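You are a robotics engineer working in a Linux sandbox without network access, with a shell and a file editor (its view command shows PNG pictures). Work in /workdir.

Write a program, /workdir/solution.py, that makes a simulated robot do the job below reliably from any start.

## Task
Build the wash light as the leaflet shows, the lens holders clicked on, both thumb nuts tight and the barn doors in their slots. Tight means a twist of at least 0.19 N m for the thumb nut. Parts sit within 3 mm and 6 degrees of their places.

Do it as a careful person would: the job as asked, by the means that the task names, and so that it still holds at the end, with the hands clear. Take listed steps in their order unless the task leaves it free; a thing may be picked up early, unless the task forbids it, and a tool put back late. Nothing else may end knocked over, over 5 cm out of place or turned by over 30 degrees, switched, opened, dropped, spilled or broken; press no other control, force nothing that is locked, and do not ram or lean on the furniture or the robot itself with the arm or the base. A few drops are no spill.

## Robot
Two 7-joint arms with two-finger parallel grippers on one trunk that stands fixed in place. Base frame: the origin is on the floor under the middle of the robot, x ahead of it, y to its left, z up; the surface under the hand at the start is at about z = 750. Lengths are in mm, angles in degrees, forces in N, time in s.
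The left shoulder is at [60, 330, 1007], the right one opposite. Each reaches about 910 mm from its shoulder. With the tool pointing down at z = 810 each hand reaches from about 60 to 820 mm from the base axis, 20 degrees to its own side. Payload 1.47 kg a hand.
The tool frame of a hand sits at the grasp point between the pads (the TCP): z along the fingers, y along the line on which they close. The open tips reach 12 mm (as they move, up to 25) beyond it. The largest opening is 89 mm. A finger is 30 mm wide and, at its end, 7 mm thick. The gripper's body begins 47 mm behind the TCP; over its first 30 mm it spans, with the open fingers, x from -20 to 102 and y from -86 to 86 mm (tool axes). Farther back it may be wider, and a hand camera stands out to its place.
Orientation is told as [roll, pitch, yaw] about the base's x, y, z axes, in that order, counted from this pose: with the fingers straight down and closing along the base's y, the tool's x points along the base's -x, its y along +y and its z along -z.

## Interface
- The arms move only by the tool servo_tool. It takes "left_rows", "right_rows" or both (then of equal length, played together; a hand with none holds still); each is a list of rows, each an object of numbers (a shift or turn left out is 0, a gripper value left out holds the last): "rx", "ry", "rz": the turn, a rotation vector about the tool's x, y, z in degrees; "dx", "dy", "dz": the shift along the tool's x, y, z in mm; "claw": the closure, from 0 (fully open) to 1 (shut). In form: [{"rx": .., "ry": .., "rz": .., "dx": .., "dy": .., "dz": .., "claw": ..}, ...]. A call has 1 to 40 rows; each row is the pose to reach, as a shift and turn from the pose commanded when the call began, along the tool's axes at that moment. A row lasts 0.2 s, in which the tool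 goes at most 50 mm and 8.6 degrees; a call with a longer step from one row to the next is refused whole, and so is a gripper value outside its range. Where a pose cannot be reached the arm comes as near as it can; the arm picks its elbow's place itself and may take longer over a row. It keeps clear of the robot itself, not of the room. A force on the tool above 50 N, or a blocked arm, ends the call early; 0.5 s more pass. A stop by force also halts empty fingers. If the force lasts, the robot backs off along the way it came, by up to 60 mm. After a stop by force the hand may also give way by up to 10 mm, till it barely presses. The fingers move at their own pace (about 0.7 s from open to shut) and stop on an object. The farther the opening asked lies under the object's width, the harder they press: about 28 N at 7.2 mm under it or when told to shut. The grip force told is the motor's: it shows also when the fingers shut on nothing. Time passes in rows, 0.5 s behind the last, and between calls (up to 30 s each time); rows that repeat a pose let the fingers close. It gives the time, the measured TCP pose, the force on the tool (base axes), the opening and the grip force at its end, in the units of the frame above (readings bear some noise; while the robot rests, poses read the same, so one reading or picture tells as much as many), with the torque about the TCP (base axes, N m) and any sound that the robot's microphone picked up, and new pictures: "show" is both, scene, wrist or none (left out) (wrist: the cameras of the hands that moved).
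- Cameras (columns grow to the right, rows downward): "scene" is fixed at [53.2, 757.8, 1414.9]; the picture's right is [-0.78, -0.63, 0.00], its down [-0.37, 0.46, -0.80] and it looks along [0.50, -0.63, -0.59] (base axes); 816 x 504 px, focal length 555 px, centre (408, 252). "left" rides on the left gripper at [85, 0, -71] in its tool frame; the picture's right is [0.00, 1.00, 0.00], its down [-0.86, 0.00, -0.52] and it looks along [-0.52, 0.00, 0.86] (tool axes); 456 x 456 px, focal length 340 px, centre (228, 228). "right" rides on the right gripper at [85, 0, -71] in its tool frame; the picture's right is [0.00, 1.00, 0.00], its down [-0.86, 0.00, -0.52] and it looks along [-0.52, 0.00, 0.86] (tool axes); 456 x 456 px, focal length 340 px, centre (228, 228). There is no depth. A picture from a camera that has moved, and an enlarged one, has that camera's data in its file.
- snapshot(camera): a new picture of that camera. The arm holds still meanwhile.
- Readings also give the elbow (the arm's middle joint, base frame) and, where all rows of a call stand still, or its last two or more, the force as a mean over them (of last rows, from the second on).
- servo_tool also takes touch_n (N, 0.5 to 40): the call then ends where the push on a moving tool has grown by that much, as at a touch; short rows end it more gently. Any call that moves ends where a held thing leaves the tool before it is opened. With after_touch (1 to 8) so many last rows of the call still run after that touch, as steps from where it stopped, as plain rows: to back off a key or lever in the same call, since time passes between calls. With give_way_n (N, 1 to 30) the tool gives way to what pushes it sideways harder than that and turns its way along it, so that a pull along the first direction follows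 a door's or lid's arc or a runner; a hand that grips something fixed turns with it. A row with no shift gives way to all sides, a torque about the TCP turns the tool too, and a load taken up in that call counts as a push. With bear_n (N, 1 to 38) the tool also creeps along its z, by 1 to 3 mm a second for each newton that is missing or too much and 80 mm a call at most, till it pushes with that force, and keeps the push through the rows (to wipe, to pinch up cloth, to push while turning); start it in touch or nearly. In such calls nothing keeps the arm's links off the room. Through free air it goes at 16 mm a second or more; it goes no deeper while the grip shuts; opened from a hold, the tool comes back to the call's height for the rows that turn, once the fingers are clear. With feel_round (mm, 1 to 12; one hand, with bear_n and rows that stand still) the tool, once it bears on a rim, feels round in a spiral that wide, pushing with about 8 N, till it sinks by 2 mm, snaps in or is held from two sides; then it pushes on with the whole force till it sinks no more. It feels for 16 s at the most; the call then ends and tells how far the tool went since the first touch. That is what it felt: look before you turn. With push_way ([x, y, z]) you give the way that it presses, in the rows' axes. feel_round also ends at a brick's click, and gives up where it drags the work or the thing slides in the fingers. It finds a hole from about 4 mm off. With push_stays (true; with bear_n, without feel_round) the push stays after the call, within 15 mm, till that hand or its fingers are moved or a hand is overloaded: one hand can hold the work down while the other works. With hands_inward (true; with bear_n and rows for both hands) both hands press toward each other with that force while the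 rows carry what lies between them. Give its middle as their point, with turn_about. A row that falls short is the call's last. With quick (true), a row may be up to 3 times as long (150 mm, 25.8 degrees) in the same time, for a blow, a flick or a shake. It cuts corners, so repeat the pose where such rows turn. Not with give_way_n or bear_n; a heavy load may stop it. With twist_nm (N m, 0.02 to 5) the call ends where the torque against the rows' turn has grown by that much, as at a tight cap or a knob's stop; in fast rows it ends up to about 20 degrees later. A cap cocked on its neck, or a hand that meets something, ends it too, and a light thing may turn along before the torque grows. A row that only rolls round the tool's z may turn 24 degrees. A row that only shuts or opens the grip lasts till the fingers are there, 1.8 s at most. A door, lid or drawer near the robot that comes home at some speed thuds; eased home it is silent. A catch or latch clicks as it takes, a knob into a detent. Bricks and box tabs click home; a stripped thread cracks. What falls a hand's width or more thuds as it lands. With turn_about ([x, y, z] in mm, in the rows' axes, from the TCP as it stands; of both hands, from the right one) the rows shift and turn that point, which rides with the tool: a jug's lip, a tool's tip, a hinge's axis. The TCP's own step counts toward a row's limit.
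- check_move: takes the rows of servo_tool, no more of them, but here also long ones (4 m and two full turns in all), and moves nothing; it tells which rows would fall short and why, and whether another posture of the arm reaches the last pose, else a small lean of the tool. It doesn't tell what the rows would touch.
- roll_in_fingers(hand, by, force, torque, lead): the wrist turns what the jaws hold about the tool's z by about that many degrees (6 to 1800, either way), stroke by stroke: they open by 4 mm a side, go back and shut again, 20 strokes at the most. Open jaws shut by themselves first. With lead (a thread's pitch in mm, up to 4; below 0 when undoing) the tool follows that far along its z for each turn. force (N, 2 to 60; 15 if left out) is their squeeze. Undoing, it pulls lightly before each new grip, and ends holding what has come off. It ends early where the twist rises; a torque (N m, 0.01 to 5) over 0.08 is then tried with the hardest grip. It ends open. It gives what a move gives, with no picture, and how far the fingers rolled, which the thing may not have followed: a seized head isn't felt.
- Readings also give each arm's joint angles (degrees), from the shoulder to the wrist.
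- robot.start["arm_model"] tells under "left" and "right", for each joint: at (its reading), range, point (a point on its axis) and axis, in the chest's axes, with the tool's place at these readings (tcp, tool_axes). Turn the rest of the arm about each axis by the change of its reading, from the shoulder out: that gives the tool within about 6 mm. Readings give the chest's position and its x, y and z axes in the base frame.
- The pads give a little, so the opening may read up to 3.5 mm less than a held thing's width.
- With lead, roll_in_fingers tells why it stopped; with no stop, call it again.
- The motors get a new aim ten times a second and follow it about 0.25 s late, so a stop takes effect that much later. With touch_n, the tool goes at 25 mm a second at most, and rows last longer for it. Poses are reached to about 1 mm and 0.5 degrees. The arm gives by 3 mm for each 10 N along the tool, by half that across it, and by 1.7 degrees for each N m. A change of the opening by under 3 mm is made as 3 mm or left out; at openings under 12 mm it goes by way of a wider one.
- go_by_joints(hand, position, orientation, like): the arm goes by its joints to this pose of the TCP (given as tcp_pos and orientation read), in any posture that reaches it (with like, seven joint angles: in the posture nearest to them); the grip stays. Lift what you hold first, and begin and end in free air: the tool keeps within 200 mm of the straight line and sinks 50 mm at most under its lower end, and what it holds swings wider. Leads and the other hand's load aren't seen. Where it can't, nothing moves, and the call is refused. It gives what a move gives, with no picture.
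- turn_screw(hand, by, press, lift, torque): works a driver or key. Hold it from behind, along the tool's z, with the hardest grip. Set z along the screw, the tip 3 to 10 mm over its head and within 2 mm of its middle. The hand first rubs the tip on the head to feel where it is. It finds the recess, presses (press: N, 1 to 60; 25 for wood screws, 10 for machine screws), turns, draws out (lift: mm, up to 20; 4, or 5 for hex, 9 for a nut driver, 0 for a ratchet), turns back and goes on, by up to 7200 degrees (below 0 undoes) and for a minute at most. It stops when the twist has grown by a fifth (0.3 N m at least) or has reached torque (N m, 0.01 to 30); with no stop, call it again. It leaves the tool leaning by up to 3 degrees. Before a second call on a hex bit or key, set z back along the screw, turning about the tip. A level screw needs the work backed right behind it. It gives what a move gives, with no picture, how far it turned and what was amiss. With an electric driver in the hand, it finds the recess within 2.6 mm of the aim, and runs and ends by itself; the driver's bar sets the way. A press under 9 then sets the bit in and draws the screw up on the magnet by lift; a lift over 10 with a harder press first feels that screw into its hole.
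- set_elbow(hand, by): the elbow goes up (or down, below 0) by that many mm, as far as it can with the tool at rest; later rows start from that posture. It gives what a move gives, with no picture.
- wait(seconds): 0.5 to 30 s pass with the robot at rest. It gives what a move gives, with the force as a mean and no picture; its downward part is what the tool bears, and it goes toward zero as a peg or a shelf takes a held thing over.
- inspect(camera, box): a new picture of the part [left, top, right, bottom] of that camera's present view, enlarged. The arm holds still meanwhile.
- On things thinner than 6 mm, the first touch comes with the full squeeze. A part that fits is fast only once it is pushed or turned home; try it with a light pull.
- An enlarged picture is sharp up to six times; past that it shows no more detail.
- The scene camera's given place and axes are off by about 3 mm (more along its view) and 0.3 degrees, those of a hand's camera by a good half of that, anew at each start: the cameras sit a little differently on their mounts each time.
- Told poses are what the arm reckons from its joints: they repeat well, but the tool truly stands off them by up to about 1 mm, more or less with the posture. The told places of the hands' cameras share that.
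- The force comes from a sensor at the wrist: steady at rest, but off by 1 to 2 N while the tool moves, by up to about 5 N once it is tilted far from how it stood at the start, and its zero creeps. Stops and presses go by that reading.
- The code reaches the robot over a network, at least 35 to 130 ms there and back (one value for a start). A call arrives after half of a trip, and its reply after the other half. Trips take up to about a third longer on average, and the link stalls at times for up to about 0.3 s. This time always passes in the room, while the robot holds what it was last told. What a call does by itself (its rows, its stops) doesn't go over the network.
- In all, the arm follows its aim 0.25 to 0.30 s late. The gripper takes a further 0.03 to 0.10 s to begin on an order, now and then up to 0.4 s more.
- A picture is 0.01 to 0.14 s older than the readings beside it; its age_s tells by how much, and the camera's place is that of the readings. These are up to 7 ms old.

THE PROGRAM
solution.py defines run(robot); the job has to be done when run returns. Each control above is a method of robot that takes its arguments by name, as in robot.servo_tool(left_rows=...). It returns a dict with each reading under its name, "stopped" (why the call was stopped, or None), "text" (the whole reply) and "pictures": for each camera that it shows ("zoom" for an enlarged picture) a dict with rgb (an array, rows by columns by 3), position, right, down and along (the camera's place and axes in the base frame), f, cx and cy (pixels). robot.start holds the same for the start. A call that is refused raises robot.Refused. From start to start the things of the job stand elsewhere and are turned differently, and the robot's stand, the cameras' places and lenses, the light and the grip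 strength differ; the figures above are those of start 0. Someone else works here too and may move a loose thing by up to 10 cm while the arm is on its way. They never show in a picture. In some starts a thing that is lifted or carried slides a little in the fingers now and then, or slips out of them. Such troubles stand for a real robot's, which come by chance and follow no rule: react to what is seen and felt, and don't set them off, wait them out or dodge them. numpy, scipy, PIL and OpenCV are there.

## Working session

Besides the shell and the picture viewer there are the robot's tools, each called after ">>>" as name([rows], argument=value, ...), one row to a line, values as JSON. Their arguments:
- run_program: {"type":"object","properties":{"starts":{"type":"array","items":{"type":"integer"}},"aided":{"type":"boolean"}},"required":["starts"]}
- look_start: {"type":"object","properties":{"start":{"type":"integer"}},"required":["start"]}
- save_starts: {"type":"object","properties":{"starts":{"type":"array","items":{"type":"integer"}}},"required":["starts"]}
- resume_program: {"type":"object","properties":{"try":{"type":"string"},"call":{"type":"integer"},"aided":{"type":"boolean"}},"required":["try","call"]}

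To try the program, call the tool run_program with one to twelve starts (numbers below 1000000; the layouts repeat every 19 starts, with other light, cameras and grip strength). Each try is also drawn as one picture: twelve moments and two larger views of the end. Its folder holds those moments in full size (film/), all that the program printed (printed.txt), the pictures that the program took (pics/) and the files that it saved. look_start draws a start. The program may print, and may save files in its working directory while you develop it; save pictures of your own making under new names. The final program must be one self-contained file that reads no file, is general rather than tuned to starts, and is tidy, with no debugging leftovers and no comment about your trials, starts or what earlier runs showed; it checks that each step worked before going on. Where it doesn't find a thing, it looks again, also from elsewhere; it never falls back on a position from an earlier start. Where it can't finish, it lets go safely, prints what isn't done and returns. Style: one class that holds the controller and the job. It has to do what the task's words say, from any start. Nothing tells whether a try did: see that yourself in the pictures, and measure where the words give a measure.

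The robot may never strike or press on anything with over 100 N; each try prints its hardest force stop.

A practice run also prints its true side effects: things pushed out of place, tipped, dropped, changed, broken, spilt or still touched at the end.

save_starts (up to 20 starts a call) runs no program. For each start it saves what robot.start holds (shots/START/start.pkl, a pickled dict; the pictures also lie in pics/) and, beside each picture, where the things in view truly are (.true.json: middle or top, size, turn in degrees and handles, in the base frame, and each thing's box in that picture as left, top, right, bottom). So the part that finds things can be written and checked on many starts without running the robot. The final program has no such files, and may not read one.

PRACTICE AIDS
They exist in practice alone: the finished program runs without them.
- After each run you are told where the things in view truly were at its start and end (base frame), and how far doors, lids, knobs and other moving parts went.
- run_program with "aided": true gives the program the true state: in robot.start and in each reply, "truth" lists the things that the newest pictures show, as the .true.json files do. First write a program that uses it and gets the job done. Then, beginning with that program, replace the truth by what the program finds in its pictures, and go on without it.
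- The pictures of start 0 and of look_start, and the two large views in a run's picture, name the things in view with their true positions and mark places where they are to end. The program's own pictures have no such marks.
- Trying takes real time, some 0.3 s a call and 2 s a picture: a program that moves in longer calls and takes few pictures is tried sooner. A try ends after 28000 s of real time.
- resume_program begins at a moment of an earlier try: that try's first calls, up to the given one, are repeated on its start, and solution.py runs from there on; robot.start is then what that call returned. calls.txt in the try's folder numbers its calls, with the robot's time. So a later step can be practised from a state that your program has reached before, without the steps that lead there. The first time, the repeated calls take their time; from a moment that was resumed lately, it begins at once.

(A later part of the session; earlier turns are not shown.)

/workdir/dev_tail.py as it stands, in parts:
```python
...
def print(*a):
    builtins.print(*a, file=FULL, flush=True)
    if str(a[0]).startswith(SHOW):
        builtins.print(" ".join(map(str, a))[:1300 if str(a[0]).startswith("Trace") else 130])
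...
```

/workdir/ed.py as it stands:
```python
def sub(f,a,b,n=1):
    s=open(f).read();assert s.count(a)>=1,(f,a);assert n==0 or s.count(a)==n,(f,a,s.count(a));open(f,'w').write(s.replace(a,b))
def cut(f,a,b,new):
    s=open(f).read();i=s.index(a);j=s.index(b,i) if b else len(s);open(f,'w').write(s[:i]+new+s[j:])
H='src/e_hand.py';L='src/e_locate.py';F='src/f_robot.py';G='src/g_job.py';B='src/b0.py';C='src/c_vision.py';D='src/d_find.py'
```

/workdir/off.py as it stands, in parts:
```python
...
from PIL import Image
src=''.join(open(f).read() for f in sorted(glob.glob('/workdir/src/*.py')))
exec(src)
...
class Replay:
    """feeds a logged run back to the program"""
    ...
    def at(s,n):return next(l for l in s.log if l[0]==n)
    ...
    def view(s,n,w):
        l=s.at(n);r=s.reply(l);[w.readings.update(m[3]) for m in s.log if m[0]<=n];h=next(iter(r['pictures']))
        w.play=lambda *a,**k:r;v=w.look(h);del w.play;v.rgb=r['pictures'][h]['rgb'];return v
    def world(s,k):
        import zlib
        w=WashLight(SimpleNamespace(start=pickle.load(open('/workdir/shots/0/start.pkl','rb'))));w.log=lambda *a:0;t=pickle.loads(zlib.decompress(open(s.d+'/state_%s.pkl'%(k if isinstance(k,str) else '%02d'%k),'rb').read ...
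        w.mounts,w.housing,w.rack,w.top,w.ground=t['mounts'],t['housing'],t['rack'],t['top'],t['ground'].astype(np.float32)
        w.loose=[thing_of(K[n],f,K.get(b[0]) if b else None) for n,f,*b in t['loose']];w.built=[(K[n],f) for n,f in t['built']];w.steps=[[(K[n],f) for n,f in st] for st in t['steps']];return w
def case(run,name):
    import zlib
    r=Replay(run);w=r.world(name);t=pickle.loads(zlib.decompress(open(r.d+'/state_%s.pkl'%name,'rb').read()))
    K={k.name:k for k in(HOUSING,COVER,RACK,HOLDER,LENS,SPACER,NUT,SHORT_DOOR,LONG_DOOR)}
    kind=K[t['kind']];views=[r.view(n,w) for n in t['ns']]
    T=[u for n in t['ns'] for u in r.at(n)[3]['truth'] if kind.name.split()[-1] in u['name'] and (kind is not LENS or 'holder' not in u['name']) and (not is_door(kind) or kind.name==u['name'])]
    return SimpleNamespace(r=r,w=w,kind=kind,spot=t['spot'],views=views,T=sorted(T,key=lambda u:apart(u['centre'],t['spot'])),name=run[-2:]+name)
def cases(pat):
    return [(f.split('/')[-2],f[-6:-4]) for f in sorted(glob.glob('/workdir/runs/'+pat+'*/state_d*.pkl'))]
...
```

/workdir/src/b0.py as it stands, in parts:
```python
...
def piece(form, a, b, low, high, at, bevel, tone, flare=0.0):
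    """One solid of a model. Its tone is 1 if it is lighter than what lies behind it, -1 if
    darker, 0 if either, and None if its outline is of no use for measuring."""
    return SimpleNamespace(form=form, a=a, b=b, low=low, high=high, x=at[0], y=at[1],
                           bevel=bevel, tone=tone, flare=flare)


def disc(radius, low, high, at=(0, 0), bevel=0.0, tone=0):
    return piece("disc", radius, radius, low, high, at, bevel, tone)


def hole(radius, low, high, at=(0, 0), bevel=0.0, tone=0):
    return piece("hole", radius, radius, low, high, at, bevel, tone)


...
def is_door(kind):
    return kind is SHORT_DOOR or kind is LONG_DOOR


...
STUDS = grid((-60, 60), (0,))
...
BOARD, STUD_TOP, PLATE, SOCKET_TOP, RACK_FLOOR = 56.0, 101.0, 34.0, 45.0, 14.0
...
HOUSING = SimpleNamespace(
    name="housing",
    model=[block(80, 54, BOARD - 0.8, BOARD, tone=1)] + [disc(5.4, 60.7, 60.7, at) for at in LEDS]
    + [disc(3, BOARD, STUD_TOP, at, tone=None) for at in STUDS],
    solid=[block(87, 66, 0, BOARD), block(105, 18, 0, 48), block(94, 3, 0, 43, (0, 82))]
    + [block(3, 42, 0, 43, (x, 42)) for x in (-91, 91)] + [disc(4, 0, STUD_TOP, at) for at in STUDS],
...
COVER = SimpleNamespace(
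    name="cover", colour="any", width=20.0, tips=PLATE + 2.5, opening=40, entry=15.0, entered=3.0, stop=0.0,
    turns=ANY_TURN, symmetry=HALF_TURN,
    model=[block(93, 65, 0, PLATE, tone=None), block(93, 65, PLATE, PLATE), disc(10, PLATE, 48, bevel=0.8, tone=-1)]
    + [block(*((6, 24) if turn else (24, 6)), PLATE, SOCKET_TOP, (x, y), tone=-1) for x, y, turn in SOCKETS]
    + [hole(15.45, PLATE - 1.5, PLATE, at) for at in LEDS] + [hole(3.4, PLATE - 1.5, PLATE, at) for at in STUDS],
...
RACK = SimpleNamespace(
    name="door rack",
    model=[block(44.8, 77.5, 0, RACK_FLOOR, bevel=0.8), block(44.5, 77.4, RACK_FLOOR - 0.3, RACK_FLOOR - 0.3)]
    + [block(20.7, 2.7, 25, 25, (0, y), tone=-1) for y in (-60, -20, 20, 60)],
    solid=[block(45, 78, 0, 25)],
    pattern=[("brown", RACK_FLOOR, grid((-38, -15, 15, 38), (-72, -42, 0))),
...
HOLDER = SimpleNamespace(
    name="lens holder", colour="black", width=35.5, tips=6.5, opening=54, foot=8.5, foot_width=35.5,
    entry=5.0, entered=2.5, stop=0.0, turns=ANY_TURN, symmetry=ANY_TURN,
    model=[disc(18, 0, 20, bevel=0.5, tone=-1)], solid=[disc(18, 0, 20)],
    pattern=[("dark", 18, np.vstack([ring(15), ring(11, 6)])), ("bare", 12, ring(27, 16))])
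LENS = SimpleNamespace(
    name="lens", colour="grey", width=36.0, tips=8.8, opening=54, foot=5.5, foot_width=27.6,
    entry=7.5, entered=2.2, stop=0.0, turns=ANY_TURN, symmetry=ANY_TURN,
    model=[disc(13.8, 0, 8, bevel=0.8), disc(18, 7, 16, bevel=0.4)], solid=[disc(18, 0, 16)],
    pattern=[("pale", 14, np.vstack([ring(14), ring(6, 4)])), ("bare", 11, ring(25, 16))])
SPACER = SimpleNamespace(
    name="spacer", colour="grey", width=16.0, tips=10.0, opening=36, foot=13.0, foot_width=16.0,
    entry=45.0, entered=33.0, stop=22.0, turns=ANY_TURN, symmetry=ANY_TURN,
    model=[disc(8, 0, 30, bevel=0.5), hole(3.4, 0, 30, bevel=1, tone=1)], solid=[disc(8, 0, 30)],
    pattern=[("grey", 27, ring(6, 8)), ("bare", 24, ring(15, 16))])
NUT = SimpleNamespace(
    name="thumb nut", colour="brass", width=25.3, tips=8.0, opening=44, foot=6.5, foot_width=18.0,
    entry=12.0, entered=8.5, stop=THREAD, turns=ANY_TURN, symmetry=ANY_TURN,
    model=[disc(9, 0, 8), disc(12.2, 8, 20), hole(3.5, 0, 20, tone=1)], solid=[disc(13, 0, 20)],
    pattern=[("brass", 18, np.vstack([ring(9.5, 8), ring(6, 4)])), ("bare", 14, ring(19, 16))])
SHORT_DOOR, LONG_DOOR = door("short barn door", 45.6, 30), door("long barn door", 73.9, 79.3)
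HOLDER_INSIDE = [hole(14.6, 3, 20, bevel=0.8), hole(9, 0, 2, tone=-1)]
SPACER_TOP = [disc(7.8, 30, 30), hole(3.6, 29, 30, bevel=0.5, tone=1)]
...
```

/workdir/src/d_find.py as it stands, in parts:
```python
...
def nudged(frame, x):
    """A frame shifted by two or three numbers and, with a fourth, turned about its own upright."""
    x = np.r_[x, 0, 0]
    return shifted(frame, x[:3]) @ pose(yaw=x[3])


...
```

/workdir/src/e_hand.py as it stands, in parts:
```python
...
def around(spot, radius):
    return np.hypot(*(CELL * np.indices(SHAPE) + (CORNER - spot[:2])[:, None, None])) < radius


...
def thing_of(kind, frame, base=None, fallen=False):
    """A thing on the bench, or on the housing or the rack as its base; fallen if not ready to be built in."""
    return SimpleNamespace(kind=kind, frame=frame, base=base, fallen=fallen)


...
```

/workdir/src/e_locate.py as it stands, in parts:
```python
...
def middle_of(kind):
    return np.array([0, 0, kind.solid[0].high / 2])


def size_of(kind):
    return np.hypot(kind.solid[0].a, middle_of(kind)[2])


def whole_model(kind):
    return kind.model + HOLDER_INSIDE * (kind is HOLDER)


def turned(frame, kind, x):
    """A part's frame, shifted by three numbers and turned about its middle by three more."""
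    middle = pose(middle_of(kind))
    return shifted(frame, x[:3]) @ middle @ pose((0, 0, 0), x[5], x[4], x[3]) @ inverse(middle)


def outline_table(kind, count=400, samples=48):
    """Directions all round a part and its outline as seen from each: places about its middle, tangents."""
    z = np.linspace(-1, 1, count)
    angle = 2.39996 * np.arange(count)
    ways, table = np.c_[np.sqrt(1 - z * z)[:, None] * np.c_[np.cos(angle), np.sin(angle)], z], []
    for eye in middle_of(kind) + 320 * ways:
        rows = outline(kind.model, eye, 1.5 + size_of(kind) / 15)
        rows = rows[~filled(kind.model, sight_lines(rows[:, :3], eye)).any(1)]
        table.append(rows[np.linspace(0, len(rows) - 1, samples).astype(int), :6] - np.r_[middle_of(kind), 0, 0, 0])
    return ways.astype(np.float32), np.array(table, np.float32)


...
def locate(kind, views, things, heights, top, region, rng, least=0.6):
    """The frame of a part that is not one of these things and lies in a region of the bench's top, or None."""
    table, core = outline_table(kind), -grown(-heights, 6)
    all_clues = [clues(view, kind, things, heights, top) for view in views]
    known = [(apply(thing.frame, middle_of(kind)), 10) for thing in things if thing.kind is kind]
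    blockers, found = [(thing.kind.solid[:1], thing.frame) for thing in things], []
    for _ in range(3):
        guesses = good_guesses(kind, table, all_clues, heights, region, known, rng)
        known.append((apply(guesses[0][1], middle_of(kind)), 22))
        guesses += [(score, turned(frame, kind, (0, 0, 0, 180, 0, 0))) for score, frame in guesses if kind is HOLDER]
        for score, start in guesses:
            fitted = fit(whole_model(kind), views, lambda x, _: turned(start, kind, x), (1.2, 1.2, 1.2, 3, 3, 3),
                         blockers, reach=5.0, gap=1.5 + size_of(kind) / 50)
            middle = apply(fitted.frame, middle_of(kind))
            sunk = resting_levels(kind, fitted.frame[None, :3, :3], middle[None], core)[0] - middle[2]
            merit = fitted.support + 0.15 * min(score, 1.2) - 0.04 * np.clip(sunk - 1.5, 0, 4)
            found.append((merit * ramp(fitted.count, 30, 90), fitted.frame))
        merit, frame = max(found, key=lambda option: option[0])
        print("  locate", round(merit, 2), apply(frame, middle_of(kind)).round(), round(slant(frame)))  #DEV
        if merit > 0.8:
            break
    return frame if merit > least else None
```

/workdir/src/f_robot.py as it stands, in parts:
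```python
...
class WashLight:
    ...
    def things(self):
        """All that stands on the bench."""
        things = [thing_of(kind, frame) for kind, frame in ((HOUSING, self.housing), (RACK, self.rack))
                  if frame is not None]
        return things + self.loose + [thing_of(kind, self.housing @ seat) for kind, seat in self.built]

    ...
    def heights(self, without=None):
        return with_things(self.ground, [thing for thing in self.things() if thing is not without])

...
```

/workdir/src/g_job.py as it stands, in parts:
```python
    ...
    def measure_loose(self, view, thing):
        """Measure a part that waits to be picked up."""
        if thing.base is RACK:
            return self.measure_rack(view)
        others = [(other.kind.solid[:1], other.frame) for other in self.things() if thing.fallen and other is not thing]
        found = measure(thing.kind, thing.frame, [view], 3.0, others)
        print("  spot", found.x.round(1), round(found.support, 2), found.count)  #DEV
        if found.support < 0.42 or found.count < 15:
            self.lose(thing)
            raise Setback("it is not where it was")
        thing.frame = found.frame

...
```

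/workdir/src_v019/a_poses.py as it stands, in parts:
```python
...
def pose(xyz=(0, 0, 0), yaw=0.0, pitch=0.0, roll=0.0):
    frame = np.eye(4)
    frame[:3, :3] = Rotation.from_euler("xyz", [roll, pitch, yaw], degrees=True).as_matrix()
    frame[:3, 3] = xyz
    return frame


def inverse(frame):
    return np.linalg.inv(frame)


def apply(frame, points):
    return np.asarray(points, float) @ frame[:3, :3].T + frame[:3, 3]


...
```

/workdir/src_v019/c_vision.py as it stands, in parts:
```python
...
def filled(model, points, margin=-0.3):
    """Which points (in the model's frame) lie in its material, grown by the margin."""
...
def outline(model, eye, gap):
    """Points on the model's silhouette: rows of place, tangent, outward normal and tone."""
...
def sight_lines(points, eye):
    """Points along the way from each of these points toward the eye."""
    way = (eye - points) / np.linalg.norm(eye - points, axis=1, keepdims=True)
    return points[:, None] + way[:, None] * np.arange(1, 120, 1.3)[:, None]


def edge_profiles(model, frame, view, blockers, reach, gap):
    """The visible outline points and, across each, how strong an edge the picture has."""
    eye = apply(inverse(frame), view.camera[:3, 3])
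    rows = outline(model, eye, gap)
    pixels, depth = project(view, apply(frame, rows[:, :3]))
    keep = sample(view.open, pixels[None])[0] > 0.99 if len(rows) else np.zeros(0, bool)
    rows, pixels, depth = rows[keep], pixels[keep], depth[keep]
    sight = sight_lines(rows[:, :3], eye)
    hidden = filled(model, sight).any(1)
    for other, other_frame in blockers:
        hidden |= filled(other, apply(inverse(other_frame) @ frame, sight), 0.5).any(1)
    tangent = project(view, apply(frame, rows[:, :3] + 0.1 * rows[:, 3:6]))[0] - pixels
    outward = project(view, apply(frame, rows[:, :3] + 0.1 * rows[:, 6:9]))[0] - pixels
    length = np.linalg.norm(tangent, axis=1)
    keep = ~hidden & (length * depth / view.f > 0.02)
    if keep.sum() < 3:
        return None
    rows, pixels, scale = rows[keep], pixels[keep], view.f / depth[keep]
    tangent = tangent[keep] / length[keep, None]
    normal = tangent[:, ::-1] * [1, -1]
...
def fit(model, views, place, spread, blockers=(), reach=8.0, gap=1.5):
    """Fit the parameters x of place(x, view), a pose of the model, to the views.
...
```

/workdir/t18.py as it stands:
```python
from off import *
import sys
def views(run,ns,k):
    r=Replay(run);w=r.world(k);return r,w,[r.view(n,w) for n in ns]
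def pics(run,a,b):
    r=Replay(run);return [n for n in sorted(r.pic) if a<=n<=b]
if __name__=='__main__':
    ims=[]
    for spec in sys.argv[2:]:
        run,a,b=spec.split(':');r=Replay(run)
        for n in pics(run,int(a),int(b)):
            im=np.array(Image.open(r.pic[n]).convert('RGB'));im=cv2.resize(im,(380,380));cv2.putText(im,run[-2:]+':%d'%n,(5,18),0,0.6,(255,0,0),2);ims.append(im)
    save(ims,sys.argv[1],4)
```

```bash
cd /workdir; for r in 022_start21 022_start28 022_start31; do grep -n -B6 -A8 -E "^  held .* 0\.4[0-9] " runs/$r/full.txt | cut -c1-190; echo ======; done
```

```text
46-  placed [ 0.84  0.33 -1.47  0.   -0.  ] 0.96 95 [0.16 0.17 0.32 0.3  0.01]
47-mark 3 call 113 t 266.4
48-3 lens holder left [478. 116.] 0
49-  spot [-0.4  0.1] 0.96 95
50-  spot [-0.  -0.1] 0.68 67
51-  [118] grip [477.3, 115.7, 781.3] F [0.6, -0.2, 0.0] w 35.9 j [  7  19  20 128 -11  34 -99] 
52:  held [ 0.    0.59  2.36 -0.1  -0.   -0.  ] 0.47 43
53-  work [ 0.   -0.26 -0.52 -0.09] 0.94 329 [0.03 0.04 0.08 0.04]
54-  [125] down 1.8 off [0.3 0. ] [648.9, 35.4, 838.6] F [-0.4, -0.3, 0.4] w 35.9 j [ 14  46  19  72 -15  64 -99] 
55-  [126] bear 19 {'give_way_n': 2} [648.4, 35.1, 837.2] F [-2.0, -0.2, 16.8] w 35.9 j [ 14  46  19  73 -15  62 -99] heard: snap
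56-  [127] bear 1.5 {'give_way_n': 1} [648.4, 35.1, 837.3] F [2.4, -1.5, 2.3] w 35.9 j [ 14  46  19  74 -15  62 -98] 
57-  placed [ 1.74  1.56 -5.14  0.   -0.  ] 0.67 65 [0.22 0.22 0.45 0.3  0.01]
58-mark 4 call 130 t 296.3
59-4 lens left [434. -64.] 0
60-  spot [-0.7  0.3] 0.91 77
======
24-  placed [-1.34  0.26 -1.26  0.    0.  ] 0.93 92 [0.21 0.07 0.34 0.3  0.01]
25-mark 1 call 81 t 202.5
26-1 lens holder left [650.  72.] 0
27-  spot [-1.  0.] 0.87 86
28-  spot [ 0.2 -0.4] 0.65 64
29-  [86] grip [648.8, 71.9, 781.4] F [0.6, 0.4, 0.8] w 36.0 j [ 15  46  12  82 -10  53  14] 
30:  held [ 0.01 -0.31  2.47 -0.08 -0.    0.  ] 0.47 44
31-  work [-0.04  0.13 -0.64 -0.34] 0.96 309 [0.03 0.03 0.06 0.04]
32-  [92] down 1.7 off [0.2 0.2] [523.2, -9.9, 838.5] F [0.0, 0.1, 0.7] w 36.0 j [   1   36   43   99  -29   57 -107] 
33-  [93] bear 19 {'give_way_n': 2} [523.1, -9.5, 835.0] F [-2.1, 2.9, 17.7] w 36.0 j [   1   36   43  100  -29   55 -106] heard: snap
34-  [94] bear 1.5 {'give_way_n': 1} [523.1, -9.4, 835.0] F [0.6, -0.5, 3.3] w 36.0 j [   0   36   43  100  -29   55 -106] 
35-  placed [ 1.97  0.79 -5.33  0.   -0.  ] 0.68 67 [0.26 0.12 0.45 0.3  0.01]
36-mark 2 call 97 t 233.8
37-2 lens holder left [344. 238.] 0
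38-  spot [0.2 0.9] 0.91 90
--
46-  placed [ 0.26  1.12 -2.16  0.   -0.  ] 0.98 97 [0.08 0.2  0.31 0.3  0.01]
47-mark 3 call 113 t 269.5
48-3 lens holder left [569. 140.] 0
49-  spot [0.2 0.4] 0.76 75
50-  spot [ 0.4 -0.1] 0.49 49
51-  [121] grip [569.9, 139.8, 781.5] F [0.3, 0.0, 0.1] w 36.0 j [ 35  30 -16 111  12  41  76] 
52:  held [-0.23  0.14  0.45  0.16  0.    0.  ] 0.95 84
53-  work [-0.12 -0.24 -0.77 -0.  ] 0.95 312 [0.05 0.04 0.09 0.04]
54-  [127] down 1.2 off [-0.4  0.1] [520.1, 48.3, 838.4] F [-0.4, -0.1, 0.2] w 36.0 j [ 26  22   6 110  -3  48  -8] 
55-  [128] bear 19 {'give_way_n': 2} [520.0, 48.0, 835.4] F [-2.8, 0.6, 16.9] w 36.0 j [ 26  22   6 111  -3  47  -8] heard: snap
56-  [129] bear 1.5 {'give_way_n': 1} [519.9, 48.0, 835.4] F [-1.0, -0.1, 4.7] w 36.0 j [ 26  22   6 111  -3  47  -8] 
57-  placed [-1.04  0.19 -1.51  0.    0.  ] 0.94 93 [0.16 0.15 0.32 0.3  0.01]
58-mark 4 call 132 t 307.9
59-4 lens left [ 379. -260.] 0
60-  spot [-0.7 -0.1] 0.98 83
======
57-mark 3 call 131 t 296.3
58-3 lens holder left [683.  74.] 0
59-  spot [-0.1  0.2] 0.72 71
60-  spot [-0.1 -0.1] 0.59 58
61-  [136] grip [683.0, 74.3, 781.6] F [-0.3, 0.0, 0.0] w 34.9 j [18 53  6 68 -6 59 51] 
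62-  TRUE held lens holder [ 0.8  0.1 -2.7] tilt 0 0
63:  held [-0.03 -0.53 -0.06 -0.02 -0.    0.  ] 0.49 40
64-  work [ 0.15 -0.18 -0.35  0.06] 0.96 321 [0.03 0.04 0.07 0.04]
65-  [144] down -0.7 off [-0.2  0. ] [575.8, 16.5, 836.5] F [0.2, 0.1, 1.2] w 34.9 j [  1  40  38  92 -28  58 -87] 
66-  [145] bear 19 {'give_way_n': 2} [575.8, 16.8, 835.2] F [-0.6, 0.6, 16.2] w 34.9 j [  2  40  38  92 -28  58 -87] heard: snap
67-  [146] bear 1.5 {'give_way_n': 1} [575.8, 16.8, 835.2] F [-0.2, -0.2, 2.9] w 34.9 j [  1  40  38  92 -28  58 -87] 
68-  placed [ 1.51  1.38 -5.01  0.   -0.  ] 0.75 71 [0.21 0.2  0.42 0.3  0.01]
69-mark 4 call 149 t 328.5
70-4 lens left [368. -24.] 0
71-  spot [0.2 0.8] 0.95 81
======
```

```bash
cd /workdir; python3 t18.py m1 022_start21:115:130 022_start28:83:97 022_start31:133:149; python3 - <<'E'
from off import *
for run,n in (('022_start21',130),('022_start28',97),('022_start31',149)):
    r=Replay(run)
    print([(t['centre'],t['tilt']) for t in r.at(n)[3]['truth'] if 'holder' in t['name']])
E
```

```text
[([591.0, 34.0, 816.0], 0), ([649.0, 36.0, 816.0], 0), ([647.0, 94.0, 816.0], 0), ([589.0, 92.0, 816.0], 0), ([617.0, -257.0, 763.0], 0)]
[([345.0, 239.0, 760.0], 0), ([570.0, 140.0, 760.0], 0), ([524.0, -10.0, 816.0], 0), ([466.0, -13.0, 816.0], 0)]
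[([576.0, 75.0, 816.0], 0), ([576.0, 17.0, 816.0], 0), ([518.0, 17.0, 816.0], 0), ([518.0, 75.0, 816.0], 0)]
```

View /workdir/pics/m1.png

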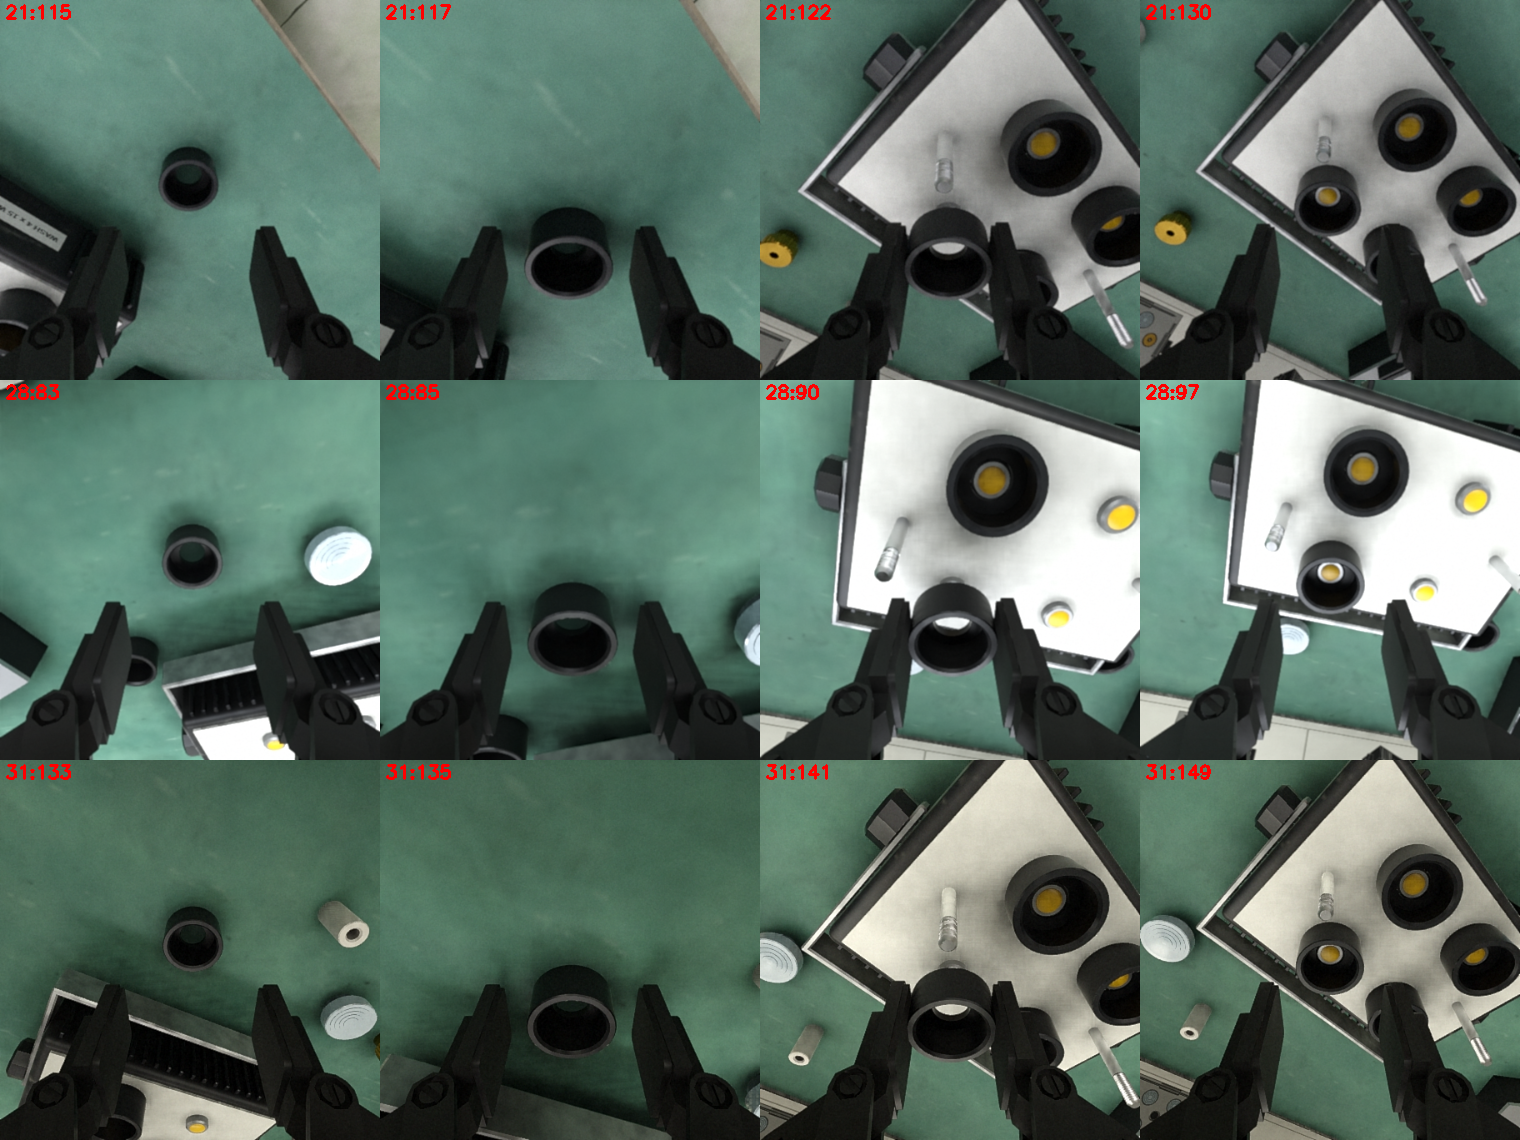

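```bash
cd /workdir; cat > t22.py <<'E'
from off import *
import re,io,contextlib
M={'old':HOLDER.model,
 'in':[disc(18,0,20,bevel=.5,tone=-1),hole(14.6,3,20,bevel=.8,tone=1)],
 'in0':[disc(18,0,20,bevel=.5,tone=0),hole(14.6,3,20,bevel=.8,tone=1)],
 'in00':[disc(18,0,20,bevel=.5,tone=0),hole(14.6,3,20,bevel=.8,tone=0)],
 'two':[disc(18,0,17,bevel=.5,tone=-1),disc(18,15,20,bevel=.5,tone=0),hole(14.6,3,20,bevel=.8,tone=1)]}
R={k:[] for k in M};S={k:[] for k in M}
for d in sorted(glob.glob('runs/020*')+glob.glob('runs/022*')+glob.glob('runs/023*')):
    run=d[5:];r=Replay(run)
    for k,n in re.findall(r'placed.*\nmark ([1-4]) call (\d+)',open(d+'/full.txt').read()):
        w=r.world(int(k))
        if not w.built or w.built[-1][0] is not HOLDER or int(n) not in r.pic:continue
        kind,seat=w.built.pop();v=r.view(int(n),w);line=run+' '+n
        for name,m in M.items():
            frame=w.housing@seat
            f=fit(m,[v],lambda x,_:nudged(frame,x[:3]),(.8,.8,2.5),[([disc(2.6,0,STUD_TOP,at) for at in STUDS],w.housing)],reach=9.)
            R[name].append([*f.x,f.support])
            line+=' | %s %.2f'%(f.x.round(1),f.support)
        print(line)
for k in M:
    a=np.array(R[k]);print(k,a.mean(0),a.std(0),a[:,3].min())
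E
python3 t22.py
```

```text
022_start21 81 | [-0.9  1.3 -2.1] 0.96 | [-0.8  1.2 -2. ] 0.87 | [-0.8  1.2 -2. ] 0.87 | [-0.8  1.3 -2.1] 0.92 | [-0.8  1.2 -2. ] 0.73
022_start21 97 | [-0.8  0.1 -1.6] 0.95 | [-0.7  0.  -1.5] 0.85 | [-0.7  0.  -1.5] 0.87 | [-0.7  0.  -1.5] 0.91 | [-0.7  0.  -1.5] 0.72
022_start21 113 | [ 0.8  0.3 -1.5] 0.96 | [ 0.7  0.2 -1.4] 0.86 | [ 0.7  0.2 -1.4] 0.86 | [ 0.7  0.2 -1.4] 0.91 | [ 0.8  0.3 -1.4] 0.72
022_start21 130 | [ 0.9  0.8 -1.3] 0.79 | [ 0.8  0.7 -1.3] 0.72 | [ 0.8  0.7 -1. ] 0.83 | [ 0.8  0.7 -1. ] 0.88 | [ 0.8  0.7 -1. ] 0.70
022_start25 93 | [ 0.3  0.9 -0.8] 0.92 | [ 0.3  0.9 -0.8] 0.87 | [ 0.3  0.9 -0.8] 0.87 | [ 0.3  0.9 -0.8] 0.92 | [ 0.3  0.9 -0.8] 0.74
022_start25 110 | [-0.7 -0.3 -0.7] 0.98 | [-0.6 -0.2 -0.6] 0.90 | [-0.6 -0.2 -0.6] 0.90 | [-0.6 -0.2 -0.6] 0.93 | [-0.6 -0.2 -0.5] 0.76
022_start25 126 | [-0.5  0.6 -1.3] 0.76 | [-0.5  0.6 -1.5] 0.76 | [-0.5  0.6 -1.4] 0.79 | [-0.5  0.6 -1.4] 0.82 | [-0.5  0.6 -1.4] 0.66
022_start25 143 | [-0.5 -0.3 -0.5] 0.80 | [-0.3 -0.3 -0.4] 0.74 | [-0.3 -0.3 -0.4] 0.86 | [-0.4 -0.3 -0.4] 0.90 | [-0.3 -0.3 -0.4] 0.71
022_start28 81 | [-1.3  0.3 -1.3] 0.93 | [-1.2  0.2 -1.1] 0.86 | [-1.2  0.2 -1.1] 0.87 | [-1.2  0.2 -1.1] 0.90 | [-1.2  0.2 -1.1] 0.71
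022_start28 97 | [ 2.   0.8 -5.3] 0.68 | [ 0.9  0.4 -1.9] 0.73 | [ 0.7  0.3 -1.1] 0.84 | [ 0.7  0.3 -1.1] 0.90 | [ 0.7  0.3 -1.1] 0.72
022_start28 113 | [ 0.3  1.1 -2.2] 0.98 | [ 0.3  1.1 -2.2] 0.91 | [ 0.3  1.1 -2.2] 0.91 | [ 0.3  1.2 -2.2] 0.96 | [ 0.3  1.2 -2.2] 0.77
022_start28 132 | [-1.   0.2 -1.5] 0.94 | [-0.9  0.1 -1.4] 0.85 | [-0.9  0.1 -1.4] 0.85 | [-1.   0.1 -1.4] 0.90 | [-1.   0.1 -1.4] 0.72
022_start31 79 | [-0.1  0.3 -1.3] 0.92 | [-0.1  0.2 -1.3] 0.83 | [-0.1  0.2 -1.3] 0.83 | [-0.1  0.3 -1.3] 0.87 | [-0.   0.2 -1.3] 0.70
022_start31 95 | [-0.4  0.1 -0.8] 0.93 | [-0.2  0.1 -0.7] 0.84 | [-0.3  0.1 -0.7] 0.87 | [-0.3  0.1 -0.8] 0.91 | [-0.3  0.1 -0.7] 0.73
022_start31 131 | [ 0.1 -0.7 -1.1] 0.97 | [ 0.1 -0.7 -1.1] 0.91 | [ 0.1 -0.7 -1.1] 0.91 | [ 0.1 -0.8 -1.2] 0.96 | [ 0.  -0.7 -1.1] 0.77
022_start31 149 | [ 1.5  1.4 -5. ] 0.75 | [ 0.2  0.4 -0.7] 0.71 | [ 0.2  0.4 -0.6] 0.83 | [ 0.2  0.4 -0.6] 0.89 | [ 0.2  0.4 -0.6] 0.71
023_start22 63 | [-0.5  1.  -1.3] 0.94 | [-0.4  0.9 -1.2] 0.85 | [-0.4  0.9 -1.2] 0.85 | [-0.4  0.9 -1.2] 0.89 | [-0.4  0.9 -1.2] 0.72
023_start22 80 | [-0.5 -0.7 -1. ] 0.95 | [-0.5 -0.6 -0.9] 0.86 | [-0.5 -0.6 -0.9] 0.86 | [-0.5 -0.7 -0.9] 0.90 | [-0.5 -0.6 -0.9] 0.71
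023_start22 96 | [-0.4 -0.3 -0.8] 0.94 | [-0.3 -0.3 -0.7] 0.87 | [-0.3 -0.3 -0.7] 0.87 | [-0.3 -0.3 -0.7] 0.93 | [-0.3 -0.3 -0.7] 0.74
023_start22 112 | [-0.5  0.6 -0.7] 0.90 | [-0.5  0.5 -0.7] 0.82 | [-0.5  0.5 -0.7] 0.83 | [-0.5  0.5 -0.7] 0.88 | [-0.5  0.5 -0.7] 0.71
023_start24 81 | [ 0.2  0.6 -1.2] 0.78 | [ 0.2  0.6 -1.3] 0.77 | [ 0.2  0.6 -1.3] 0.77 | [ 0.2  0.6 -1.2] 0.83 | [ 0.2  0.6 -1.2] 0.64
023_start24 97 | [-0.1 -0.4 -0.5] 0.95 | [ 0.  -0.3 -0.4] 0.78 | [ 0.  -0.3 -0.4] 0.78 | [-0.  -0.3 -0.5] 0.81 | [-0.  -0.3 -0.4] 0.65
023_start24 114 | [-0.3 -0.3 -1. ] 0.80 | [-0.3 -0.2 -1. ] 0.80 | [-0.3 -0.2 -1. ] 0.80 | [-0.3 -0.2 -1. ] 0.80 | [-0.3 -0.4 -0.9] 0.66
023_start24 131 | [-0.5 -0.8 -1.3] 1.00 | [-0.4 -0.8 -1.2] 0.84 | [-0.4 -0.8 -1.2] 0.84 | [-0.4 -0.8 -1.2] 0.84 | [-0.4 -0.7  0. ] 0.91
023_start27 67 | [-0.3 -0.4 -1.1] 0.96 | [-0.3 -0.4 -1.1] 0.87 | [-0.3 -0.4 -1.1] 0.87 | [-0.3 -0.4 -1.1] 0.91 | [-0.3 -0.4 -1. ] 0.72
023_start27 83 | [-0.4  0.3 -0.5] 0.94 | [-0.4  0.2 -0.5] 0.87 | [-0.4  0.2 -0.5] 0.87 | [-0.4  0.3 -0.5] 0.90 | [-0.4  0.2 -0.5] 0.72
023_start27 99 | [-1.8 -0.5 -4.6] 0.74 | [-1.8 -0.5 -4.5] 0.70 | [-0.2 -0.1 -0. ] 0.87 | [-0.3 -0.1 -0.1] 0.91 | [-0.2 -0.1 -0. ] 0.72
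023_start27 116 | [-0.6  0.7 -1.3] 0.79 | [-0.5  0.6 -1.3] 0.72 | [-0.5  0.6 -1.2] 0.77 | [-0.5  0.6 -1.2] 0.82 | [-0.5  0.6 -1.2] 0.65
023_start30 65 | [-0.5 -1.5 -2.3] 0.72 | [-0.5 -1.4 -2.3] 0.69 | [-0.5 -1.4 -2.3] 0.69 | [-0.5 -1.4 -2.3] 0.72 | [-0.5 -1.4 -2.3] 0.58
023_start30 82 | [ 0.4  0.5 -0.6] 0.93 | [ 0.5  0.4 -0.5] 0.86 | [ 0.5  0.4 -0.5] 0.86 | [ 0.4  0.4 -0.5] 0.86 | [ 0.4  0.4 -0.5] 0.69
023_start30 99 | [-0.5 -0.4 -0.5] 0.98 | [-0.4 -0.4 -0.4] 0.87 | [-0.4 -0.4 -0.4] 0.87 | [-0.5 -0.4 -0.5] 0.91 | [-0.4 -0.4 -0.4] 0.72
023_start30 115 | [-0.2  0.2 -0.3] 0.97 | [-0.1  0.1 -0.2] 0.87 | [-0.1  0.1 -0.2] 0.87 | [-0.1  0.2 -0.2] 0.90 | [-0.1  0.1 -0.2] 0.72
old [-0.21  0.17 -1.48  0.89] [0.74 0.67 1.23 0.09] 0.6767676767676768
in [-0.24  0.11 -1.19  0.82] [0.56 0.59 0.79 0.06] 0.6904761904761905
in0 [-0.2   0.12 -1.01  0.84] [0.47 0.57 0.53 0.04] 0.6904761904761905
in00 [-0.22  0.12 -1.02  0.88] [0.47 0.59 0.52 0.05] 0.7222222222222222
two [-0.2   0.12 -0.95  0.71] [0.47 0.57 0.56 0.05] 0.5823529411764706
```

```bash
cd /workdir; cp -r src src_v023; python3 - <<'E'
from ed import *
sub(B,'model=[disc(18, 0, 20, bevel=0.5, tone=-1)], solid=[disc(18, 0, 20)],','model=[disc(18, 0, 20, bevel=0.5), hole(14.6, 3, 20, bevel=0.8)], solid=[disc(18, 0, 20)],')
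sub(B,'HOLDER_INSIDE = [hole(14.6, 3, 20, bevel=0.8), hole(9, 0, 2, tone=-1)]','HOLDER_FLOOR = [hole(9, 0, 2, tone=-1)]')
sub(L,'return kind.model + HOLDER_INSIDE * (kind is HOLDER)','return kind.model + HOLDER_FLOOR * (kind is HOLDER) + COVER.solid[:1] * (kind is COVER)')
sub(L,'''    for eye in middle_of(kind) + 320 * ways:
        rows = outline(kind.model, eye, 1.5 + size_of(kind) / 15)
        rows = rows[~filled(kind.model, sight_lines(rows[:, :3], eye)).any(1)]
''','''    model = kind.solid if kind is COVER or kind is HOLDER else kind.model
    for eye in middle_of(kind) + 320 * ways:
        rows = outline(model, eye, 1.5 + size_of(kind) / 15)
        rows = rows[~filled(model, sight_lines(rows[:, :3], eye)).any(1)]
''')
sub(C,'''    sight = sight_lines(rows[:, :3], eye)
    hidden = filled(model, sight).any(1)
    for other, other_frame in blockers:
        hidden |= filled(other, apply(inverse(other_frame) @ frame, sight), 0.5).any(1)
''','''    sight, dark = sight_lines(rows[:, :3], eye), rows[:, 9] < 0
    beyond, hidden = 2 * rows[dark, None, :3] - sight[dark], np.zeros(len(rows), bool)
    for other, other_frame in [(model, frame), *blockers]:
        change = inverse(other_frame) @ frame
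        hidden |= filled(other, apply(change, sight), -0.3 if other_frame is frame else 0.5).any(1)
        hidden[dark] |= filled([piece for piece in other if piece.tone == -1], apply(change, beyond)).any(1)
''')
sub(C,'"""The visible outline points and, across each, how strong an edge the picture has."""','"""The outline points that are neither hidden nor dark on dark, and the picture\'s edges across each."""')
sub(L,'blockers, found = [(thing.kind.solid[:1], thing.frame) for thing in things], []','blockers, found = [(screen_of(thing.kind), thing.frame) for thing in things], []')
sub(L,'''def turned(frame''','''def screen_of(kind):
    """What a thing hides of others."""
    return kind.solid[:1] if kind is HOUSING or kind is RACK else kind.model


def turned(frame''')
sub(G,'others = [(other.kind.solid[:1], other.frame) for other','others = [(screen_of(other.kind), other.frame) for other')
E
cat t13.py | head -30; ls runs | tr '\n' ' '; ls runs/*/state_d*.pkl | wc -l
```

```text
from off import *
import sys
from multiprocessing import Pool
KK={k.name:k for k in(COVER,HOLDER,LENS,SPACER,NUT,SHORT_DOOR,LONG_DOOR)};FOUND={}
def many(L):return [one(a) for a in L]
def one(a):
    c=case(*a);t=time.time()
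    import io,contextlib
    with contextlib.redirect_stdout(io.StringIO()) as o:
        reg=c.w.top&(np.hypot(*(np.indices(SHAPE)*CELL+(CORNER-c.spot[:2])[:,None,None]))<150)
        extra=[thing_of(KK[n],f) for m,(n,f) in FOUND.items() if m[:2]==c.name[:2] and m<c.name];c.w.loose+=extra
        f=locate(c.kind,c.views,c.w.things(),c.w.heights(),reg,0);s=0;FOUND[c.name]=(c.kind.name,f)
    m=apply(f,middle_of(c.kind));T=sorted(c.T,key=lambda u:np.linalg.norm(u['centre']-m))[:1]
    txt='%s %s %.0fs %s %d mid %s tilt %.0f'%(c.name,c.kind.name[:10],time.time()-t,o.getvalue().strip()[7:],s,m.round(),slant(f))+(' | err %s tilt %d'%((T[0]['centre']-m).round(1),T[0]['tilt']) if T else '')
    half=45 if c.kind.solid[0].a<30 else 110
    ims=[]
    for v in (c.views[0],c.views[len(c.views)//2]):
        v.rgb=draw(c.kind.model,f,v,k=1,im=v.rgb.copy()) if False else v.rgb
        im=crop(v,m,half,190);cc=project(v,m)[0];P,r=resid(c.kind.model,f,v,gap=2.5)
        for p in project(v,apply(f,P))[0]:cv2.circle(im,tuple(int(x) for x in (p-cc)*95/half+95),1,(255,0,0),-1)
        ims.append(im)
    return txt,ims
if __name__=='__main__':
    L=[a for p in sys.argv[1].split(',') for a in cases(p) if len(sys.argv)<3 or a[0][-2:]+a[1] in sys.argv[2:]]
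    R=sum(Pool(2).map(many,[list(g) for _,g in itertools.groupby(L,lambda a:a[0])],1),[])
    for t,_ in R:print(t)
    save([i for _,ims in R for i in ims],'h4',8)
002_start0 003_start0 004_start0 005_start0 006_start0 007_start0 008_start19 008_start24 008_start30 009_start20 009_start21 009_start22 009_start23 009_start25 009_start26 009_start27 009_start28 009_start29 009_start31 009_start32 009_start33 010_start19 010_start27 011_start19 011_start27 012_start19 013_start19 014_start19 014_start20 014_start22 014_start27 015_start20 015_start24 015_start30 015_start33 016_start34 016_start35 016_start36 016_start37 016_start39 016_start40 016_start49 016_start52 017_start36 018_start20 018_start23 018_start26 018_start29 019_start21 019_start25 019_start28 019_start31 020_start20 020_start23 020_start26 020_start29 021_start20 021_start23 021_start26 021_start29 022_start21 022_start25 022_start28 022_start31 023_start22 023_start24 023_start27 023_start30 43
```

```bash
cd /workdir; sed -i "s#glob.glob('/workdir/src/\*.py')#glob.glob('/workdir/'+os.environ.get('SRC','src')+'/*.py')#" off.py; cat > t23.py <<'E'
from off import *
import sys,io,contextlib
from multiprocessing import Pool
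KK={k.name:k for k in(COVER,HOLDER,LENS,SPACER,NUT,SHORT_DOOR,LONG_DOOR)};FOUND={}
def many(L):return [one(a) for a in L]
def one(a):
    c=case(*a);t=time.time();c.w.top&=c.w.ground<=750
    with contextlib.redirect_stdout(io.StringIO()) as o:
        reg=c.w.top&around(c.spot,190)
        extra=[thing_of(KK[n],f) for m,(n,f) in FOUND.items() if m[:2]==c.name[:2] and m<c.name];c.w.loose+=extra
        if not (is_door(c.kind) or c.kind is HOLDER):
            return ''
        f=locate(c.kind,c.views,c.w.things(),c.w.heights(),c.w.top,reg,np.random.default_rng(0),0);FOUND[c.name]=(c.kind.name,f)
    m=apply(f,middle_of(c.kind));T=sorted(c.T,key=lambda u:np.linalg.norm(u['centre']-m))[:1]
    return '%s %s %s %.0fs %s'%(a[0][:3],c.name,c.kind.name[:10],time.time()-t,o.getvalue().strip().split('\n')[-1][8:])+(' | err %s tilt %d'%((T[0]['centre']-m).round(1),T[0]['tilt']) if T else '')
if __name__=='__main__':
    L=[a for p in sys.argv[1].split(',') for a in cases(p)]
    for t in sum(Pool(2).map(many,[list(g) for _,g in itertools.groupby(L,lambda a:a[0])],1),[]):
        if t:print(t)
E
export OMP_NUM_THREADS=1 OPENBLAS_NUM_THREADS=1; SRC=src_v023 python3 t23.py 0 > a.txt; python3 t23.py 0 > b.txt; paste -d'\n' a.txt b.txt
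```

```text
018 20d2 long barn  13s  0.65 [ 530. -191.  801.] 25 | err [ 0.1 -0.9  1. ] tilt 25
018 20d2 long barn  6s .93 [ 531. -191.  802.] 26 | err [-0.9 -1.2 -0. ] tilt 25
018 20d3 short barn 5s .98 [ 336. -126.  761.] 73 | err [-1.1 -0.6  1.2] tilt 74
018 20d3 short barn 6s .09 [ 336. -126.  761.] 73 | err [-1.1 -0.6  1.1] tilt 74
018 20d4 long barn  6s .83 [ 613. -237.  761.] 107 | err [-1.5 -1.4  0.3] tilt 106
018 20d4 long barn  6s .9 [ 612. -237.  761.] 106 | err [-1.3 -1.4  0.2] tilt 106
018 20d5 short barn 6s .04 [595. -20. 752.] 92 | err [-0.8 -1.9  0.1] tilt 92
018 20d5 short barn 5s .13 [595. -20. 752.] 92 | err [-0.8 -1.9  0.1] tilt 92
018 23d2 short barn 5s .01 [595.  -5. 752.] 92 | err [ 0.4 -1.8 -0.5] tilt 92
018 23d2 short barn 6s .11 [595.  -5. 752.] 92 | err [ 0.4 -1.8 -0.2] tilt 92
018 23d3 long barn  5s .89 [582.  31. 753.] 89 | err [-0.5 -0.  -0.1] tilt 88
018 23d3 long barn  6s .02 [582.  31. 753.] 88 | err [-0.4 -0.1 -0.1] tilt 88
018 23d4 short barn 12s  0.79 [582.  31. 749.] 95 | err [ 13.  -38.2   3.2] tilt 92
018 23d4 short barn 6s .92 [583. -26. 756.] 92 | err [-0.8 -0.5  0.6] tilt 92
018 23d5 long barn  13s  0.69 [484. 261. 803.] 146 | err [0.3 0.5 0.7] tilt 146
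018 23d5 long barn  6s .98 [484. 261. 803.] 146 | err [0.3 0.5 0.8] tilt 146
018 26d2 long barn  6s .0 [567.  39. 752.] 92 | err [-0.5 -0.9 -0.2] tilt 92
018 26d2 long barn  6s .07 [567.  39. 752.] 92 | err [-0.5 -0.9  0.1] tilt 92
018 26d3 long barn  5s .97 [701.   2. 752.] 92 | err [-0.3 -0.2  0. ] tilt 92
018 26d3 long barn  6s .11 [701.   2. 752.] 92 | err [-0.2 -0.1 -0.1] tilt 92
018 26d4 short barn 5s .01 [544. -42. 753.] 92 | err [-0.1 -0.5 -0.6] tilt 92
018 26d4 short barn 6s .09 [544. -42. 753.] 92 | err [-0.  -0.5 -0.5] tilt 92
018 26d5 short barn 5s .91 [ 614. -129.  777.] 91 | err [ 0.  -0.2 -0.2] tilt 90
018 26d5 short barn 6s .88 [ 614. -129.  777.] 90 | err [ 0.2 -0.1 -0.2] tilt 90
018 29d2 long barn  5s .85 [599. -56. 759.] 105 | err [ 0.1 -0.2  0.9] tilt 104
018 29d2 long barn  6s .98 [599. -56. 759.] 105 | err [ 0.2 -0.3  0.8] tilt 104
018 29d3 long barn  14s  0.77 [ 674. -199.  786.] 0 | err [-0.4 -0.3 -0.1] tilt 0
018 29d3 long barn  6s .96 [ 674. -199.  786.] 0 | err [-0.5 -0.3  0.2] tilt 0
018 29d4 short barn 13s  0.65 [463.  80. 849.] 84 | err [-0.1 -0.3  0.3] tilt 83
018 29d4 short barn 15s  0.74 [463.  80. 849.] 83 | err [-0.1 -0.4  0.4] tilt 83
018 29d5 short barn 5s .91 [ 508. -220.  764.] 67 | err [0.2 0.2 0.9] tilt 67
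018 29d5 short barn 6s .02 [ 508. -220.  764.] 67 | err [0.2 0.1 0.9] tilt 67
019 21d2 lens holde 5s .82 [597.  -5. 816.] 0 | err [-0.1  0.1  0.4] tilt 0
019 21d2 lens holde 5s .87 [597.  -5. 816.] 0 | err [-0.1  0.1  0.4] tilt 0
019 25d2 lens holde 5s .07 [567. 147. 760.] 0 | err [-0.8 -0.3 -0.2] tilt 0
019 25d2 lens holde 5s .1 [567. 147. 760.] 0 | err [-0.8 -0.4 -0.2] tilt 0
019 28d2 lens holde 5s .05 [518. 177. 759.] 0 | err [ 0.4 -0.1  0.6] tilt 0
019 28d2 lens holde 6s .05 [518. 177. 759.] 0 | err [ 0.5 -0.1  0.6] tilt 0
019 31d2 lens holde 5s .11 [441. 191. 760.] 0 | err [-0.   0.3  0.4] tilt 0
019 31d2 lens holde 5s .11 [441. 191. 760.] 0 | err [-0.   0.3  0.4] tilt 0
```

```bash
cd /workdir; cat > t24.py <<'E'
from off import *
from t18 import *
import sys
def go(run,a,b,state,kind,spot,built=None):
    r,w,vs=views(run,pics(run,a,b),state);w.parked=set();w.top&=w.ground<=750
    if built is not None:w.built.append((kind,built))
    t=time.time();f=locate(kind,vs,w.things(),w.heights(),w.top,w.top&around(np.array(spot,float),190),np.random.default_rng(0))
    print(run,a,b,len(vs),'built' if built is not None else '',round(time.time()-t),f is not None and apply(f,middle_of(kind)).round(1));return r,w,vs,f
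if __name__=='__main__':
  if sys.argv[1]=='0':
    go('023_start24',435,445,'b434',SHORT_DOOR,(753,-171,875))
    go('023_start24',435,445,'b434',SHORT_DOOR,(753,-171,875),pose((86,0,89),90))
    go('023_start30',452,462,'b451',SHORT_DOOR,(692,28,875))
    go('023_start30',452,462,'b451',SHORT_DOOR,(692,28,875),pose((-86,0,89),90))
  else:
    print(open('runs/023_start22/full.txt').read()[-1900:]);print(glob.glob('runs/023_start22/state_b*'))
    r=Replay('023_start22');print(pics('023_start22',200,240))
E
python3 t24.py 0 & python3 t24.py 1; wait
```

```text
0.18 -0.49 -0.28  0.1 ] 0.83 233 [0.05 0.08 0.13 0.07]
  [198] down 22.1 off [-0.3  0.1] [546.1, 24.1, 862.8] F [0.6, 0.4, -0.3] w 15.6 j [ 43  27 -12 100   7  55 114] 
  end 22.1
  placed [-0.1   0.66 -0.36 -0.    0.  ] 0.81 29 [0.18 0.64 1.13 0.3  0.01]
mark 10 call 201 t 425.9
10 cover left [660. 416.] 0
  work [ 0.03  0.49 -0.2   0.01] 0.94 421 [0.04 0.04 0.09 0.04]
  spot [ 0.7 -0.1  0.   0.1] 0.97 694
  spot [ 0.1  0.2 -0.  -0. ] 0.83 434
  [210] grip [660.4, 415.9, 812.2] F [1.2, 0.1, -0.3] w 19.6 j [ 10  38 -22  92  17  53  61] 
DROP 212 cover share 0.91 in housing frame [-72. -36. 115.]
Trying again: it slipped out of the fingers.
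mark 10 call 214 t 455.5
  search cover [524. 140. 882.]
Traceback (most recent call last):
  File "solution.py", line 1968, in run
    EXPERIMENT(w)
    ~~~~~~~~~~^^^
  File "solution.py", line 2015, in EXPERIMENT
    w.build()
    ~~~~~~~^^
  File "solution.py", line 1868, in build
    self.advance()
    ~~~~~~~~~~~~^^
  File "solution.py", line 1851, in advance
    self.search(lost.kind, self.last_seen[lost.kind.name])
    ~~~~~~~~~~~^^^^^^^^^^^^^^^^^^^^^^^^^^^^^^^^^^^^^^^^^^^
  File "solution.py", line 2028, in search
    return _search(w, kind, spot)
  File "solution.py", line 1172, in search
    if self.look_round(kind, spot):
       ~~~~~~~~~~~~~~~^^^^^^^^^^^^
  File "solution.py", line 1164, in look_round
    frame = locate(kind, views, self.things(), self.heights(), self.top, near, self.rng)
  File "solution.py", line 857, in locate
    table, core = outline_table(kind), -grown(-heights, 6)
                  ~~~~~~~~~~~~~^^^^^^
  File "solution.py", line 742, in outline_table
    table.append(rows[np.linspace(0, len(rows) - 1, samples).astype(int), :6] - np.r_[middle_of(kind), 0, 0, 0])
                 ~~~~^^^^^^^^^^^^^^^^^^^^^^^^^^^^^^^^^^^^^^^^^^^^^^^^^^^^^^^^
IndexError: index 0 is out of bounds for axis 0 with size 0


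['runs/023_start22/state_b214.pkl']
[201, 204, 207, 209, 216, 218, 220, 222, 224]
  locate 0.72 [ 754. -170.  874.] 0
  locate 0.72 [ 754. -170.  874.] 0
  locate 0.72 [ 754. -170.  874.] 0
023_start24 435 445 5  14 [ 753.5 -170.5  873.9]
  locate 0.21 [ 775. -327.  825.] 47
  locate 0.21 [ 775. -327.  825.] 47
  locate 0.23 [ 750. -340.  844.] 39
023_start24 435 445 5 built 14 False
  locate 0.78 [691.  28. 873.] 0
  locate 0.78 [691.  28. 873.] 0
  locate 0.78 [691.  28. 873.] 0
023_start30 452 462 5  16 [691.   28.3 873.3]
  locate 0.45 [617. -54. 809.] 11
  locate 0.45 [617. -54. 809.] 11
  locate 0.45 [617. -54. 809.] 11
023_start30 452 462 5 built 15 False
```

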